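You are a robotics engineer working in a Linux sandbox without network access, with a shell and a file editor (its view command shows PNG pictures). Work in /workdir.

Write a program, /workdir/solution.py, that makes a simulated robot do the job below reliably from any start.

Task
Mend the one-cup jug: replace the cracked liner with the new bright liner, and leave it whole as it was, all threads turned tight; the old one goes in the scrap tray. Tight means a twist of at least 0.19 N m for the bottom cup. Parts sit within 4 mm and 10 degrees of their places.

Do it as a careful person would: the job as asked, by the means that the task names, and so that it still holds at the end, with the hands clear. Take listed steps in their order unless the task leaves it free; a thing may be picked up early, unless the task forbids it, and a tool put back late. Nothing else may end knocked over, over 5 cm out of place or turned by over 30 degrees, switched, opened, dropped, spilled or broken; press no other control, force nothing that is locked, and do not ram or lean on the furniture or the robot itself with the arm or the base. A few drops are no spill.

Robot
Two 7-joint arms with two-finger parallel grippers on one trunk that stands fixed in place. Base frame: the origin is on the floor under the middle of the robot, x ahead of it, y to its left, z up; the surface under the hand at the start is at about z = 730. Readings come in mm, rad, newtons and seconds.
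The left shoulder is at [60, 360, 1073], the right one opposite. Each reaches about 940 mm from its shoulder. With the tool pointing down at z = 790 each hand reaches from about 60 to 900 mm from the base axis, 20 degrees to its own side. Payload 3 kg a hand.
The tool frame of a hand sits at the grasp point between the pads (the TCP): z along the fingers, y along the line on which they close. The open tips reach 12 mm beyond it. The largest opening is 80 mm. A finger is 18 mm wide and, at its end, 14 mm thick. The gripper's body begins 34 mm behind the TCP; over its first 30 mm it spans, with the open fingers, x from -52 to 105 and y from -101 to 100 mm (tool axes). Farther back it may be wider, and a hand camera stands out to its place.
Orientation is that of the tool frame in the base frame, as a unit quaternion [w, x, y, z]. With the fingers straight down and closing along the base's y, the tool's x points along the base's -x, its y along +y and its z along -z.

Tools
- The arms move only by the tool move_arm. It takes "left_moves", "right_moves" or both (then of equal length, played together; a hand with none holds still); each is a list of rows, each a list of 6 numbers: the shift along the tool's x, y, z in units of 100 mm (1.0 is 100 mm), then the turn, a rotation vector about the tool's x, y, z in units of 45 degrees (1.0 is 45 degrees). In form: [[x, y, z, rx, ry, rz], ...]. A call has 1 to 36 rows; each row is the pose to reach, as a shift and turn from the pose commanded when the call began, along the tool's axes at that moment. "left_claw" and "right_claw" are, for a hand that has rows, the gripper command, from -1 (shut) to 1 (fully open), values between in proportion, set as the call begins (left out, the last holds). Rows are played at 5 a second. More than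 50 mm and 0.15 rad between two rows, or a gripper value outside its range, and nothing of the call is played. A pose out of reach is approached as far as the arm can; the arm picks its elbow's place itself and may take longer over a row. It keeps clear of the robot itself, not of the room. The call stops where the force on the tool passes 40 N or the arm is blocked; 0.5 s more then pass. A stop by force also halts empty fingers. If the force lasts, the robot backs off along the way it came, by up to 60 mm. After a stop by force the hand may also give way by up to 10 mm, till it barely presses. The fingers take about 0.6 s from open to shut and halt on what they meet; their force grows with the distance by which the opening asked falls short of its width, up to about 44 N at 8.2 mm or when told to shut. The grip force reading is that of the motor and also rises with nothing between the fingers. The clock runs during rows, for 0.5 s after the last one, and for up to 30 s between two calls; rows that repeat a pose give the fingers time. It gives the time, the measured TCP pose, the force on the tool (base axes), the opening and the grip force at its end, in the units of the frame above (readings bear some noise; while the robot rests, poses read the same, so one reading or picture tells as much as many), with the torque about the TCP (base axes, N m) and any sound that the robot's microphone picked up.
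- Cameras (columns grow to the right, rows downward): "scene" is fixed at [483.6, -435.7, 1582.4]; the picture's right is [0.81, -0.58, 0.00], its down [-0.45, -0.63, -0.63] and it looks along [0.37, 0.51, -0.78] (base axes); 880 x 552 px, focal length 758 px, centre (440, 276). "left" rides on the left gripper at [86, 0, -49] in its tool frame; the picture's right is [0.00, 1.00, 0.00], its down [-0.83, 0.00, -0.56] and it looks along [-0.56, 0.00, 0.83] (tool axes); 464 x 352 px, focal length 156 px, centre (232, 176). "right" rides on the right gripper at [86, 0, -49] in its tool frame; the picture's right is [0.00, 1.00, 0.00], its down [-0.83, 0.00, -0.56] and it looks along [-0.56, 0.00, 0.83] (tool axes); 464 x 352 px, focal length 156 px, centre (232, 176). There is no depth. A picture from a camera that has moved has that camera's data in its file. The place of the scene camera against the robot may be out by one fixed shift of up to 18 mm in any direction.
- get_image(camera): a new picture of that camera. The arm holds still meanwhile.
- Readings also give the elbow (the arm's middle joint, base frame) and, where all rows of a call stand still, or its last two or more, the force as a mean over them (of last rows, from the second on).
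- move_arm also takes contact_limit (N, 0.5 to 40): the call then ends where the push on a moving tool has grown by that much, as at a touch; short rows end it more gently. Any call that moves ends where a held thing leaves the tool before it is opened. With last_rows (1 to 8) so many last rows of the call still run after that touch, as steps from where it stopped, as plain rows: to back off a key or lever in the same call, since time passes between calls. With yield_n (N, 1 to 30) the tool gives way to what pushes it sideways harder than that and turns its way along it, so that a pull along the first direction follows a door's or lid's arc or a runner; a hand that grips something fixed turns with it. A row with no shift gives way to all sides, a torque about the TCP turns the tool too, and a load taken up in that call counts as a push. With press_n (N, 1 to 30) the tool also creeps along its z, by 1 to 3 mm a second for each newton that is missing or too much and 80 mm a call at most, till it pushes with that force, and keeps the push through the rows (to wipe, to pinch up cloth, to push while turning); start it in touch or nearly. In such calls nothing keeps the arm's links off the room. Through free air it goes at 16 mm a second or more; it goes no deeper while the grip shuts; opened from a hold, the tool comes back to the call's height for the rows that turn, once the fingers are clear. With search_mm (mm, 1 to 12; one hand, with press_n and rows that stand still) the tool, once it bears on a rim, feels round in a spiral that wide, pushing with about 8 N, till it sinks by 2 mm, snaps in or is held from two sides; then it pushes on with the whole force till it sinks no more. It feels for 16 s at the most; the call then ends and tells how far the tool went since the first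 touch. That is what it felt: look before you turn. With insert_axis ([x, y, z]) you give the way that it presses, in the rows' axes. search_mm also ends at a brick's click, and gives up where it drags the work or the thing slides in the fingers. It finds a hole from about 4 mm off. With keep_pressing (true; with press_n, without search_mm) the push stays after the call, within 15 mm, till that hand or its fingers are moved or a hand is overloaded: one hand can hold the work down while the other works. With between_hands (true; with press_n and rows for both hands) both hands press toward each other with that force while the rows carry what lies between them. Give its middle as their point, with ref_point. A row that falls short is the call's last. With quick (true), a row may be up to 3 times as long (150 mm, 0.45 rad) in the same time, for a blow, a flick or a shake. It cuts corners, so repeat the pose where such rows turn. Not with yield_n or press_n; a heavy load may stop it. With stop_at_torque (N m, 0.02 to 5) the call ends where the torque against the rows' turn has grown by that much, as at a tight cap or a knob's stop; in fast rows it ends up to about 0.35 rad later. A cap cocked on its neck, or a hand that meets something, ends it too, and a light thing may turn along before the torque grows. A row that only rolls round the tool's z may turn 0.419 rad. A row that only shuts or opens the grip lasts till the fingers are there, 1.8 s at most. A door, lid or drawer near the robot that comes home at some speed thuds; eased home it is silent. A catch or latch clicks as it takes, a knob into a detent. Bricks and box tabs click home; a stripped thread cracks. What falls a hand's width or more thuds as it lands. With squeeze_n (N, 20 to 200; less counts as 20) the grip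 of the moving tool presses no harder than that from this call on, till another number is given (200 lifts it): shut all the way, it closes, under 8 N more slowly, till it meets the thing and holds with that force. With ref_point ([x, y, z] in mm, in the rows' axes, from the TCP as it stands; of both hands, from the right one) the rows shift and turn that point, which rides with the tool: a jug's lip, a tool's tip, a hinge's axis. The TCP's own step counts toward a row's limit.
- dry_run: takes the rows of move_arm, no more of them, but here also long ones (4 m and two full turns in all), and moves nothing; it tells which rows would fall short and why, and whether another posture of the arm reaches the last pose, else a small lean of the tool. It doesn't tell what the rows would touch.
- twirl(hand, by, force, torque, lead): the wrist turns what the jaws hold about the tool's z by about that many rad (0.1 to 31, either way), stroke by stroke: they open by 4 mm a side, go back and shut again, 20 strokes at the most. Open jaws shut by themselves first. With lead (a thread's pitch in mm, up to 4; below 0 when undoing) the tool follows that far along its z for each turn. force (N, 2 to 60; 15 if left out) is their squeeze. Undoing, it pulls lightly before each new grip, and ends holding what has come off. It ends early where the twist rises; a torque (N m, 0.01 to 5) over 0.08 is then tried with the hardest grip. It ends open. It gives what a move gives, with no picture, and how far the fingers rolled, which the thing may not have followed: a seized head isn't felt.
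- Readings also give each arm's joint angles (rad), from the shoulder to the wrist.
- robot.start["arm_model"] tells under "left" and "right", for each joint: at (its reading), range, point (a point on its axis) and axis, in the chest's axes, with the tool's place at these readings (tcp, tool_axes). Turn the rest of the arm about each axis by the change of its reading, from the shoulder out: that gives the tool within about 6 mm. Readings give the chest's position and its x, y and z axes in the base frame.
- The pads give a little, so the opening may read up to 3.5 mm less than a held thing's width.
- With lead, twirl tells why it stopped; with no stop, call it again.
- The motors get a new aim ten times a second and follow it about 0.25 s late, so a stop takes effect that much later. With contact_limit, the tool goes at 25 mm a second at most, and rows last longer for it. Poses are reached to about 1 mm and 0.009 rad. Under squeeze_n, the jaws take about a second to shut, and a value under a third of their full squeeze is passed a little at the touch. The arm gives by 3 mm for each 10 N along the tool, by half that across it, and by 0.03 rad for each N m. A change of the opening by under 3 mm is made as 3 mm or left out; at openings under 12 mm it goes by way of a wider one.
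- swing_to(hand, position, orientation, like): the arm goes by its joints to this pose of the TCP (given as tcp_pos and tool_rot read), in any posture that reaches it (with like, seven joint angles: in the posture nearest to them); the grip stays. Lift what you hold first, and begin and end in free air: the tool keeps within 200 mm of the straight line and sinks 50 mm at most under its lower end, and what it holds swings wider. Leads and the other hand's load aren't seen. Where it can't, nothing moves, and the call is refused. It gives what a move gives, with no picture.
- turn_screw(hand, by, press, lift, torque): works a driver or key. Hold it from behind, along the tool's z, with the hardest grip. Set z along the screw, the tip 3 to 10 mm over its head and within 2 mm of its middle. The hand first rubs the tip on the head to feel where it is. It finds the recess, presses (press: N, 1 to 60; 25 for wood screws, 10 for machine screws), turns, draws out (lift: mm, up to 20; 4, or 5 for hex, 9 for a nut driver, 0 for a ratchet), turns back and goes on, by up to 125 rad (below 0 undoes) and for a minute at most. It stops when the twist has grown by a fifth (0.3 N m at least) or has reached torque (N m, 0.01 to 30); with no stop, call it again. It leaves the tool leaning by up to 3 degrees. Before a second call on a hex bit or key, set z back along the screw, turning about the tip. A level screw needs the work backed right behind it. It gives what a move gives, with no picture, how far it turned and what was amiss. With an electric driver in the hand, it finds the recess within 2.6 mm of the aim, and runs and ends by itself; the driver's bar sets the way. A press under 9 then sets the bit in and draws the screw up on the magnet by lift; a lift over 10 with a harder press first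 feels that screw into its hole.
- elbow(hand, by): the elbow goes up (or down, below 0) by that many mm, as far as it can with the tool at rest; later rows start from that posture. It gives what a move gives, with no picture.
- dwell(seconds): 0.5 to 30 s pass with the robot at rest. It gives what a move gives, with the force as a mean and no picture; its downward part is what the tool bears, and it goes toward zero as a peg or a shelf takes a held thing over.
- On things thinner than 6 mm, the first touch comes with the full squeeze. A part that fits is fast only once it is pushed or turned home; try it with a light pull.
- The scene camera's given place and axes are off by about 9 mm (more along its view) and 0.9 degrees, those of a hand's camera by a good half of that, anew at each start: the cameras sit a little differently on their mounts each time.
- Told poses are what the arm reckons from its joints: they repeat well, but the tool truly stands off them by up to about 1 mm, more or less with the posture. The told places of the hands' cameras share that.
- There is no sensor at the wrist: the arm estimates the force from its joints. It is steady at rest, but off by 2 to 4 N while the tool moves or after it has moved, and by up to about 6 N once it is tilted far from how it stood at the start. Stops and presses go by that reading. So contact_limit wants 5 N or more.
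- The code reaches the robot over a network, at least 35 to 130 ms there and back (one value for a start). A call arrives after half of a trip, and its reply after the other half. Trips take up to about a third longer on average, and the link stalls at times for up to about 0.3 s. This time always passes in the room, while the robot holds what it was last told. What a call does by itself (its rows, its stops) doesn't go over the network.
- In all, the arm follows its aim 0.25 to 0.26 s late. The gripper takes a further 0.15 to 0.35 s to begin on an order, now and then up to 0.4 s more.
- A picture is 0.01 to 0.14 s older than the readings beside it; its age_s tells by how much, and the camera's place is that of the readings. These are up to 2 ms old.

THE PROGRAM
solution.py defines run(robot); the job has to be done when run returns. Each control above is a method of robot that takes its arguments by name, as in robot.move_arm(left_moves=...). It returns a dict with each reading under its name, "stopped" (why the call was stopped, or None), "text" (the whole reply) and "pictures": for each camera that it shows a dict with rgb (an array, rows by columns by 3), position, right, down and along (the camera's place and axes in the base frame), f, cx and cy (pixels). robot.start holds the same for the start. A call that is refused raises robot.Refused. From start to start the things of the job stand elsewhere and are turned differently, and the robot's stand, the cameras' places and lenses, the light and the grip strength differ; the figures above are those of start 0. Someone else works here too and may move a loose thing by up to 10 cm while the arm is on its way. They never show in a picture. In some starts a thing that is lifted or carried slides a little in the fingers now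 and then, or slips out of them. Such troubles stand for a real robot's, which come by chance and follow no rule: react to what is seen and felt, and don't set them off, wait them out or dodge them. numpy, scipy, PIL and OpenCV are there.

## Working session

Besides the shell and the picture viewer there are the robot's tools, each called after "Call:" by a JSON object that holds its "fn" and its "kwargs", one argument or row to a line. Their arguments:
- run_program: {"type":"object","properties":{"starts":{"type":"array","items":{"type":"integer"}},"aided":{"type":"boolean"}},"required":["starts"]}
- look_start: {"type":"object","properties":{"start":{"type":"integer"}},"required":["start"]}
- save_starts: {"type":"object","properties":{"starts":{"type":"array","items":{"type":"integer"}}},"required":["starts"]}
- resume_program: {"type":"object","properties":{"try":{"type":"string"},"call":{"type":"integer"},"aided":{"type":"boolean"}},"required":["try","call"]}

Start 0 reads:
t: 0.0
left_tcp_pos: [590.8, 237.8, 1089.1]
left_tool_rot: [-0.001, 0.0, 1.0, 0.0]
left_ft_force: [0.0, 0.0, 0.0]
left_torque: [0.0, 0.0, 0.0]
left_width: 80.1
left_grip_force: 0.1
left_joint angles: [0.096, -0.023, 0.129, 2.047, 0.003, 1.117, 0.223]
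left_elbow: [134.1, 342.0, 1390.9]
right_tcp_pos: [510.4, -130.9, 1109.5]
right_tool_rot: [0.0, 0.0, 1.0, 0.0]
right_ft_force: [0.0, 0.0, 0.0]
right_torque: [0.0, 0.0, 0.0]
right_width: 80.1
right_grip_force: 0.1
right_joint angles: [0.368, -0.155, 0.098, 2.145, 0.017, 1.15, 0.457]
right_elbow: [86.9, -341.1, 1397.9]
chest position: [-0.0, -0.1, 1073.2]
chest axes: [[1.0, 0.0, 0.0], [0.0, 1.0, 0.0], [0.0, 0.0, 1.0]]
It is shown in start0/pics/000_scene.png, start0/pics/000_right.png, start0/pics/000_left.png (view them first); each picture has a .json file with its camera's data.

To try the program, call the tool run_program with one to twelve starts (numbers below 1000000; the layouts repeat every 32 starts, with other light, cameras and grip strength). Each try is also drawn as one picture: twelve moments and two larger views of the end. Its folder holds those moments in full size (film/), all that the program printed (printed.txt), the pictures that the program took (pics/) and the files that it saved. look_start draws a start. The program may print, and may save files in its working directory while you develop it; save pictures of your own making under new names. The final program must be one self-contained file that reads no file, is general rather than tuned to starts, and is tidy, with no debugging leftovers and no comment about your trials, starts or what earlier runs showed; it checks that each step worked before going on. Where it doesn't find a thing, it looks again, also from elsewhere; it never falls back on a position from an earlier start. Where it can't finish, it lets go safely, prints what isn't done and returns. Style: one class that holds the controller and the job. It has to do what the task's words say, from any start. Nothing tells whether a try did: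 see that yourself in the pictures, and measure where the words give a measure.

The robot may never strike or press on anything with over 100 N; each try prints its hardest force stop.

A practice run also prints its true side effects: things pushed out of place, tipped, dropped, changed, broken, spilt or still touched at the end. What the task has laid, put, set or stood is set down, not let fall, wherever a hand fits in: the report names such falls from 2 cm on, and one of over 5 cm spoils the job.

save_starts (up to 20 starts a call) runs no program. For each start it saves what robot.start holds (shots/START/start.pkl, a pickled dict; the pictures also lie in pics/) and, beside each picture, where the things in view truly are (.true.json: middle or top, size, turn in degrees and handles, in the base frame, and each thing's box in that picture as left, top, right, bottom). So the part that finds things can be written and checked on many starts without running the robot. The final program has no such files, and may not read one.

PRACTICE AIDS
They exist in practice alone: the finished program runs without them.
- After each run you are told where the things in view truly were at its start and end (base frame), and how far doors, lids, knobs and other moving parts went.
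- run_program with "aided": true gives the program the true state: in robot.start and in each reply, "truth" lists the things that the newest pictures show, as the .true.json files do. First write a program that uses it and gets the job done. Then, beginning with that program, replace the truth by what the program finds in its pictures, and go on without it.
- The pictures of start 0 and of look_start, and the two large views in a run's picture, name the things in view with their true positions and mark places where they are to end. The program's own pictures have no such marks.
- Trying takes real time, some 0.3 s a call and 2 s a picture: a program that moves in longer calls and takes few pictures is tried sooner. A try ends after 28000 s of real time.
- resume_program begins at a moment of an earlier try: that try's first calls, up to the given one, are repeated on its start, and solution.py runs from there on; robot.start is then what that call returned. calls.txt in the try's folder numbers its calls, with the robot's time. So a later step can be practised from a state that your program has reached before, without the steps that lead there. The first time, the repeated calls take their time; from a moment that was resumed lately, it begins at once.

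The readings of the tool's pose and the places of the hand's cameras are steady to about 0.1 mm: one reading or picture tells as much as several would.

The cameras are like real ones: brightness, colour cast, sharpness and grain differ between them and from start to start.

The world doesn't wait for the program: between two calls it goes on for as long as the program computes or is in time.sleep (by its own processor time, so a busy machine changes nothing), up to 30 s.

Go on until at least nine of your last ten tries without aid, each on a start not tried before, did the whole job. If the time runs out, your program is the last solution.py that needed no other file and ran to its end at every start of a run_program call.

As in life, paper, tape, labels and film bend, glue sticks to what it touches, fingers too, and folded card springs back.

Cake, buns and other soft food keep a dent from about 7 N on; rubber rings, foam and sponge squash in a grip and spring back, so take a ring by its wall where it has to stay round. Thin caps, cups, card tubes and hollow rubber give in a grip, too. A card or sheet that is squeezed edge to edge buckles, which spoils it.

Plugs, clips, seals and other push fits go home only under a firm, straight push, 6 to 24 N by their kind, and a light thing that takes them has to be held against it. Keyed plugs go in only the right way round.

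```bash
cd /workdir; ls -laR . | head -60; cat start0/pics/*.json; nproc; free -g
```

```text
.:
total 16
drwxr-xr-x  4 agent agent 4096 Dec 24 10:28 .
drwxr-xr-x 22 root  root  4096 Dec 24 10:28 ..
drwxr-xr-x  2 agent agent 4096 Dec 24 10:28 pics
drwxr-xr-x  3 agent agent 4096 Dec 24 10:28 start0

./pics:
total 8
drwxr-xr-x 2 agent agent 4096 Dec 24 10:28 .
drwxr-xr-x 4 agent agent 4096 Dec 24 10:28 ..

./start0:
total 12
drwxr-xr-x 3 agent agent 4096 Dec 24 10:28 .
drwxr-xr-x 4 agent agent 4096 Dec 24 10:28 ..
drwxr-xr-x 2 agent agent 4096 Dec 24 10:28 pics

./start0/pics:
total 1112
drwxr-xr-x 2 agent agent   4096 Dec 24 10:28 .
drwxr-xr-x 3 agent agent   4096 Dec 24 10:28 ..
-rw-r--r-- 1 agent agent    193 Jan  1  1970 000_left.json
-rw-r--r-- 1 agent agent 216097 Jan  1  1970 000_left.png
-rw-r--r-- 1 agent agent    195 Jan  1  1970 000_right.json
-rw-r--r-- 1 agent agent 199562 Jan  1  1970 000_right.png
-rw-r--r-- 1 agent agent    195 Jan  1  1970 000_scene.json
-rw-r--r-- 1 agent agent 699214 Jan  1  1970 000_scene.png
{"position": [504.9, 237.3, 1137.6], "right": [-0.0003, 1.0, 0.0002], "down": [0.8283, 0.0001, 0.5603], "along": [0.5603, 0.0003, -0.8283], "f": 156.5, "cx": 232.0, "cy": 176.0, "age_s": 0.045}{"position": [424.5, -131.7, 1158.0], "right": [-0.0001, 1.0, 0.0005], "down": [0.8279, -0.0003, 0.5609], "along": [0.5609, 0.0005, -0.8279], "f": 156.5, "cx": 232.0, "cy": 176.0, "age_s": 0.027}{"position": [483.6, -435.7, 1582.4], "right": [0.8122, -0.5834, 0.0], "down": [-0.4531, -0.6308, -0.63], "along": [0.3675, 0.5117, -0.7766], "f": 758.3, "cx": 440.0, "cy": 276.0, "age_s": 0.027}2
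               total        used        free      shared  buff/cache   available
Mem:               3           0           3           0           0           3
Swap:              0           0           0
```

View /workdir/start0/pics/000_scene.png

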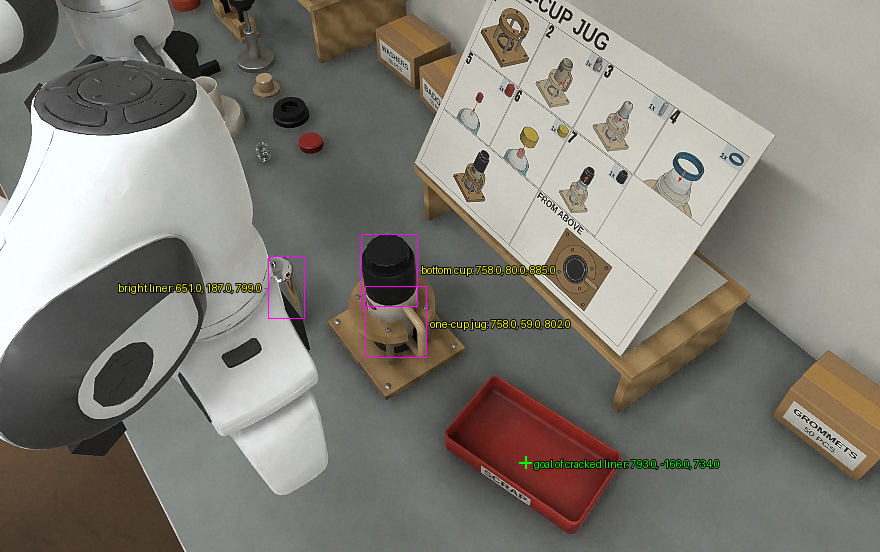

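View /workdir/start0/pics/000_right.png

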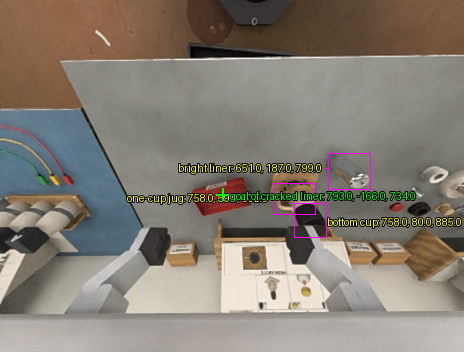

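View /workdir/start0/pics/000_left.png

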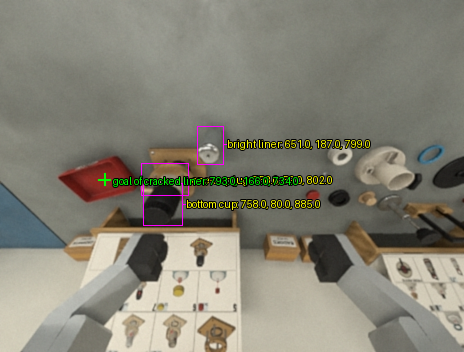

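Call:
{"fn": "save_starts", "kwargs": {
  "starts": [0,1,2,3,4,5,6,7,8,9,10,11,12,13,14,15]
}}

```text
shots/0: start.pkl, pics/000_scene.true.json, pics/000_right.true.json, pics/000_left.true.json
shots/1: start.pkl, pics/000_scene.true.json, pics/000_right.true.json, pics/000_left.true.json
shots/2: start.pkl, pics/000_scene.true.json, pics/000_right.true.json, pics/000_left.true.json
shots/3: start.pkl, pics/000_scene.true.json, pics/000_right.true.json, pics/000_left.true.json
shots/4: start.pkl, pics/000_scene.true.json, pics/000_right.true.json, pics/000_left.true.json
shots/5: start.pkl, pics/000_scene.true.json, pics/000_right.true.json, pics/000_left.true.json
shots/6: start.pkl, pics/000_scene.true.json, pics/000_right.true.json, pics/000_left.true.json
shots/7: start.pkl, pics/000_scene.true.json, pics/000_right.true.json, pics/000_left.true.json
shots/8: start.pkl, pics/000_scene.true.json, pics/000_right.true.json, pics/000_left.true.json
shots/9: start.pkl, pics/000_scene.true.json, pics/000_right.true.json, pics/000_left.true.json
shots/10: start.pkl, pics/000_scene.true.json, pics/000_right.true.json, pics/000_left.true.json
shots/11: start.pkl, pics/000_scene.true.json, pics/000_right.true.json, pics/000_left.true.json
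shots/12: start.pkl, pics/000_scene.true.json, pics/000_right.true.json, pics/000_left.true.json
shots/13: start.pkl, pics/000_scene.true.json, pics/000_right.true.json, pics/000_left.true.json
shots/14: start.pkl, pics/000_scene.true.json, pics/000_right.true.json, pics/000_left.true.json
shots/15: start.pkl, pics/000_scene.true.json, pics/000_right.true.json, pics/000_left.true.json
```

```bash
cd /workdir; python3 -c "
from PIL import Image
im=Image.open('start0/pics/000_scene.png')
im.crop((400,0,790,360)).resize((1560,1440),Image.LANCZOS).save('/tmp/a.png')
"; python3 -c "import cv2,scipy,numpy,sys;print(cv2.__version__,scipy.__version__,numpy.__version__,sys.version)"; pip list 2>/dev/null
```

```text
4.12.0 1.16.1 2.3.5 3.13.15 (main, Aug  5 2026, 12:25:43) [GCC 15.3.0]
```

View /tmp/a.png

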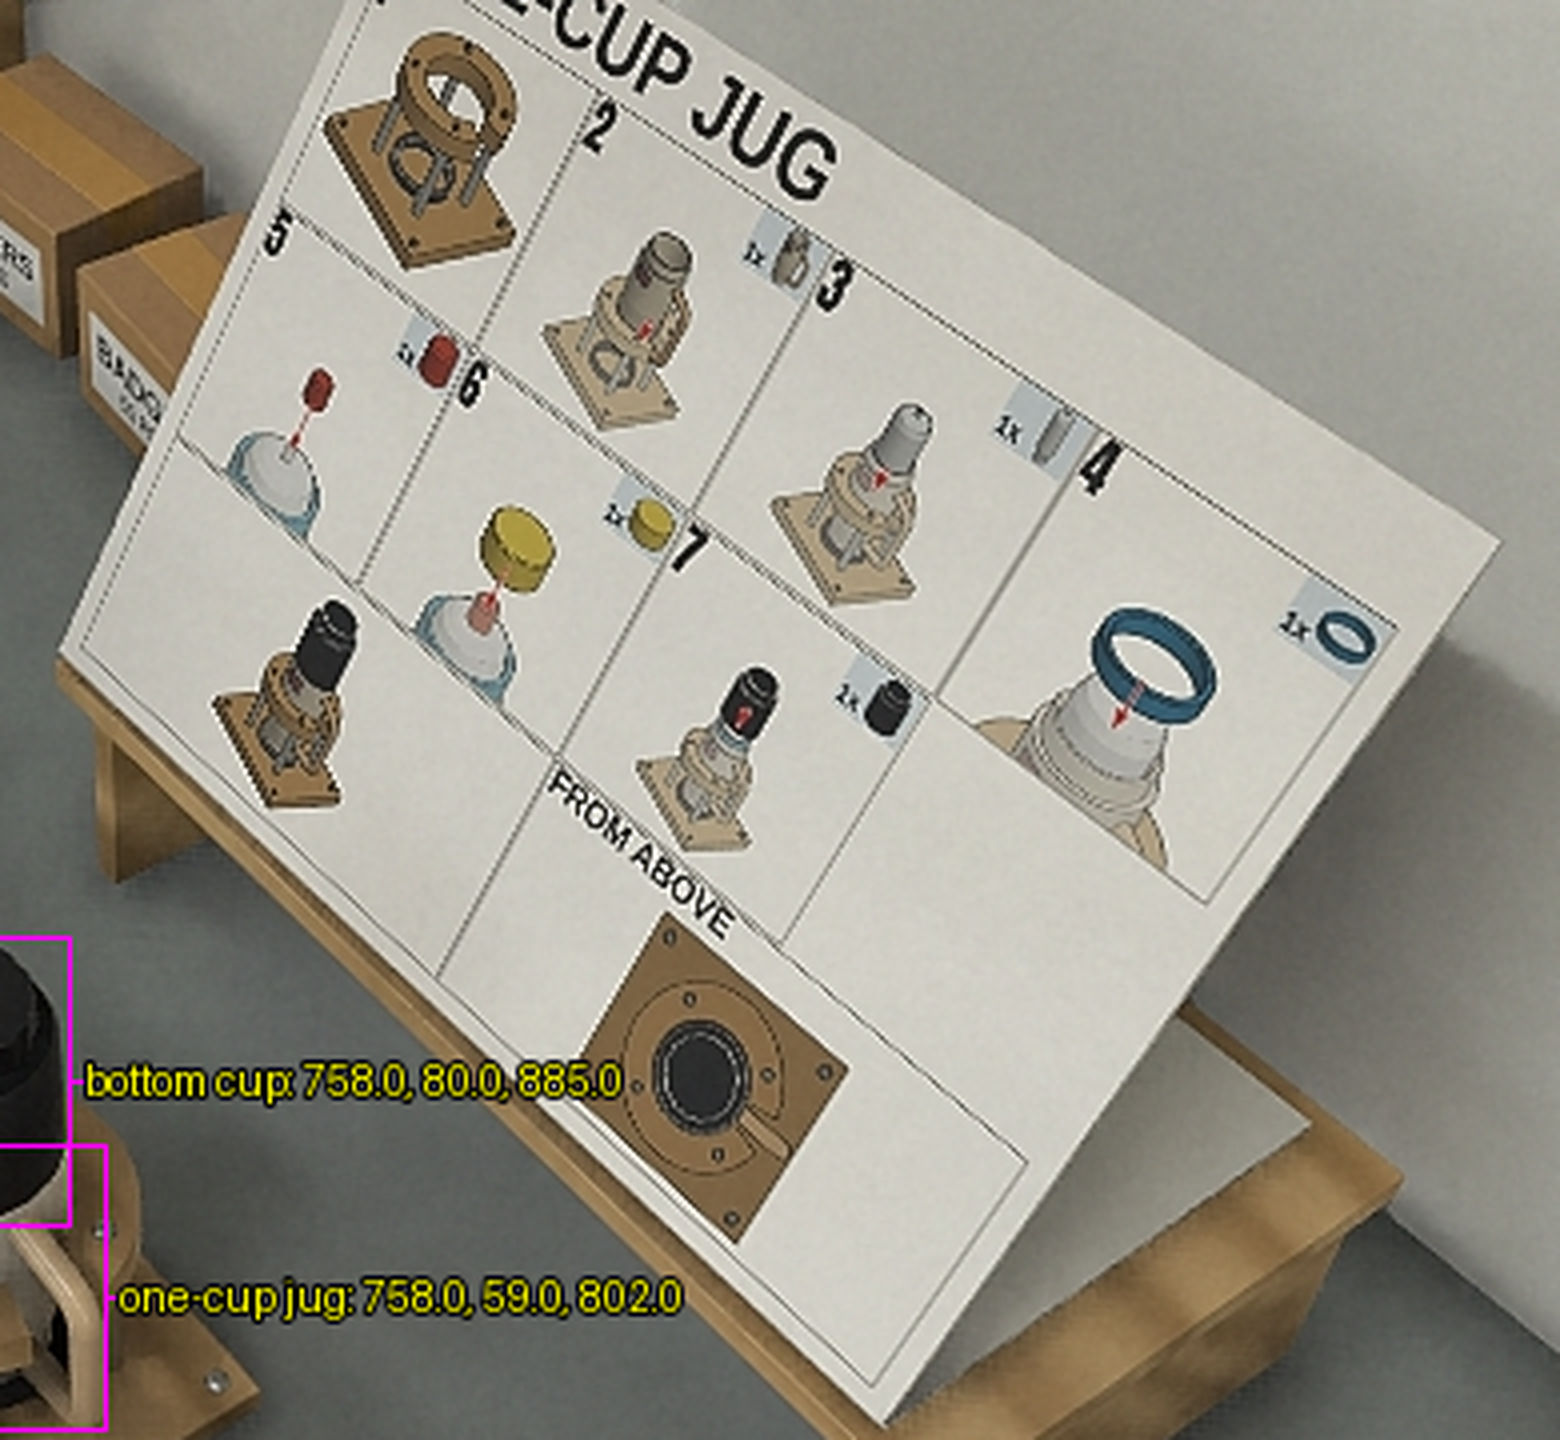

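```bash
cd /workdir; cat shots/0/pics/000_scene.true.json; echo; cat shots/1/pics/000_scene.true.json; echo; python3 -c "
import pickle
d=pickle.load(open('shots/0/start.pkl','rb'))
for k,v in d.items():
    if k=='pictures':
        for c,p in v.items(): print(c,{a:(b if a!='rgb' else b.shape) for a,b in p.items()})
    else: print(k,repr(v))
"
python3 -c "
from PIL import Image
for j in range(2):
    W=Image.new('RGB',(880*2,552*4))
    for i in range(8):
        W.paste(Image.open(f'shots/{i+8*j}/pics/000_scene.png'),(880*(i%2),552*(i//2)))
    W.save(f'/tmp/m{j}.png')
"
```

```text
{"time_s": 0.0, "things": [{"name": "one-cup jug", "centre": [758.0, 59.0, 802.0], "size": [107.0, 66.0, 120.0], "yaw": -90.0, "tilt": 0, "foot_top_z": [742.0, 862.0], "box": [365, 286, 426, 357]}, {"name": "bright liner", "centre": [651.0, 187.0, 799.0], "size": [47.0, 47.0, 138.0], "yaw": -21.0, "tilt": 0, "foot_top_z": [730.0, 868.0], "box": [268, 256, 304, 318]}, {"name": "bottom cup", "centre": [758.0, 80.0, 885.0], "size": [66.0, 66.0, 68.0], "yaw": -90.0, "tilt": 0, "foot_top_z": [850.0, 919.0], "box": [361, 234, 417, 306]}, {"name": "scrap", "top": [793.0, -166.0, 734.0], "size": [184.0, 104.0], "yaw": -73.0}]}
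{"time_s": 0.0, "things": [{"name": "one-cup jug", "centre": [708.0, 10.0, 802.0], "size": [107.0, 66.0, 120.0], "yaw": -90.0, "tilt": 0, "foot_top_z": [742.0, 862.0], "box": [372, 346, 432, 424]}, {"name": "bright liner", "centre": [672.0, 218.0, 799.0], "size": [47.0, 47.0, 138.0], "yaw": -151.0, "tilt": 0, "foot_top_z": [730.0, 868.0], "box": [339, 462, 396, 552]}, {"name": "bottom cup", "centre": [708.0, 30.0, 885.0], "size": [66.0, 66.0, 68.0], "yaw": -90.0, "tilt": 0, "foot_top_z": [850.0, 919.0], "box": [369, 279, 432, 364]}, {"name": "scrap", "top": [738.0, -228.0, 734.0], "size": [184.0, 104.0], "yaw": -108.0}, {"name": "scrap tray", "centre": [738.0, -228.0, 747.0], "size": [190.0, 110.0, 35.0], "yaw": -108.0, "tilt": 0, "foot_top_z": [730.0, 765.0], "box": [382, 230, 479, 333]}]}
stopped None
text 't: 0.0\nleft_tcp_pos: [590.8, 237.8, 1089.1]\nleft_tool_rot: [-0.001, 0.0, 1.0, 0.0]\nleft_ft_force: [0.0, 0.0, 0.0]\nleft_torque: [0.0, 0.0, 0.0]\nleft_width: 80.1\nleft_grip_force: 0.1\nleft_joint angles: [0.096, -0.023, 0.129, 2.047, 0.003, 1.117, 0.223]\nleft_elbow: [134.1, 342.0, 1390.9]\nright_tcp_pos: [510.4, -130.9, 1109.5]\nright_tool_rot: [0.0, 0.0, 1.0, 0.0]\nright_ft_force: [0.0, 0.0, 0.0]\nright_torque: [0.0, 0.0, 0.0]\nright_width: 80.1\nright_grip_force: 0.1\nright_joint angles: [0.368, -0.155, 0.098, 2.145, 0.017, 1.15, 0.457]\nright_elbow: [86.9, -341.1, 1397.9]\nchest position: [-0.0, -0.1, 1073.2]\nchest axes: [[1.0, 0.0, 0.0], [0.0, 1.0, 0.0], [0.0, 0.0, 1.0]]'
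t 0.0
left_tcp_pos [590.8, 237.8, 1089.1]
left_tool_rot [-0.001, 0.0, 1.0, 0.0]
left_ft_force [0.0, 0.0, 0.0]
left_torque [0.0, 0.0, 0.0]
left_width 80.1
left_grip_force 0.1
left_joint angles [0.096, -0.023, 0.129, 2.047, 0.003, 1.117, 0.223]
left_elbow [134.1, 342.0, 1390.9]
right_tcp_pos [510.4, -130.9, 1109.5]
right_tool_rot [0.0, 0.0, 1.0, 0.0]
right_ft_force [0.0, 0.0, 0.0]
right_torque [0.0, 0.0, 0.0]
right_width 80.1
right_grip_force 0.1
right_joint angles [0.368, -0.155, 0.098, 2.145, 0.017, 1.15, 0.457]
right_elbow [86.9, -341.1, 1397.9]
chest position [-0.0, -0.1, 1073.2]
chest axes [[1.0, 0.0, 0.0], [0.0, 1.0, 0.0], [0.0, 0.0, 1.0]]
scene {'position': array([ 483.6, -435.7, 1582.4]), 'right': array([ 0.8122, -0.5834,  0.    ]), 'down': array([-0.4531, -0.6308, -0.63  ]), 'along': array([ 0.3675,  0.5117, -0.7766]), 'f': 758.3, 'cx': 440.0, 'cy': 276.0, 'age_s': 0.027, 'rgb': (552, 880, 3)}
right {'position': array([ 424.5, -131.7, 1158. ]), 'right': array([-1.e-04,  1.e+00,  5.e-04]), 'down': array([ 8.279e-01, -3.000e-04,  5.609e-01]), 'along': array([ 5.609e-01,  5.000e-04, -8.279e-01]), 'f': 156.5, 'cx': 232.0, 'cy': 176.0, 'age_s': 0.027, 'rgb': (352, 464, 3)}
left {'position': array([ 504.9,  237.3, 1137.6]), 'right': array([-3.e-04,  1.e+00,  2.e-04]), 'down': array([8.283e-01, 1.000e-04, 5.603e-01]), 'along': array([ 5.603e-01,  3.000e-04, -8.283e-01]), 'f': 156.5, 'cx': 232.0, 'cy': 176.0, 'age_s': 0.045, 'rgb': (352, 464, 3)}
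arm_model {'left': {'at': [0.09617, -0.02182, 0.1295, 2.04727, 0.00384, 1.11719, 0.2241], 'range': [[-2.86234, 2.86234], [-1.72788, 1.72788], [-2.86234, 2.86234], [0.10472, 3.03687], [-2.86234, 2.86234], [-0.57596, 3.12414], [-3.64774, 2.07694]], 'point': [[60.0, 360.0, 0.0], [60.0, 360.0, 0.0], [53.1, 360.7, 315.9], [133.5, 342.2, 317.7], [505.1, 257.2, 223.1], [505.1, 257.2, 223.1], [590.8, 237.7, 116.1]], 'axis': [[0.0, 0.0, -1.0], [0.096, 0.9954, 0.0], [0.0218, -0.0021, -0.9998], [0.2236, 0.9747, 0.0028], [-0.8759, 0.1997, 0.4393], [0.222, 0.9751, -0.0006], [0.0012, 0.0003, 1.0]], 'slides': [False, False, False, False, False, False, False], 'tcp': [590.7, 237.6, 16.1], 'tool_axes': [[-1.0, -0.0003, 0.0012], [-0.0003, 1.0, -0.0003], [-0.0012, -0.0003, -1.0]]}, 'right': {'at': [0.36774, -0.15446, 0.09791, 2.14501, 0.01658, 1.15087, 0.4578], 'range': [[-2.86234, 2.86234], [-1.72788, 1.72788], [-2.86234, 2.86234], [0.10472, 3.03687], [-2.86234, 2.86234], [-0.57596, 3.12414], [-3.64774, 2.07694]], 'point': [[60.0, -360.0, 0.0], [60.0, -360.0, 0.0], [14.6, -377.5, 312.2], [87.4, -340.8, 324.9], [431.5, -169.7, 243.5], [431.5, -169.7, 243.5], [510.4, -130.9, 136.4]], 'axis': [[0.0, 0.0, 1.0], [-0.3595, 0.9331, 0.0], [-0.1436, -0.0553, 0.9881], [-0.448, 0.8939, -0.015], [0.8189, 0.4035, -0.4081], [-0.442, 0.897, 0.0001], [-0.0005, -0.0001, -1.0]], 'slides': [False, False, False, False, False, False, False], 'tcp': [510.3, -130.9, 36.4], 'tool_axes': [[-1.0, 0.0, 0.0005], [0.0, 1.0, -0.0001], [-0.0005, -0.0001, -1.0]]}}
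```

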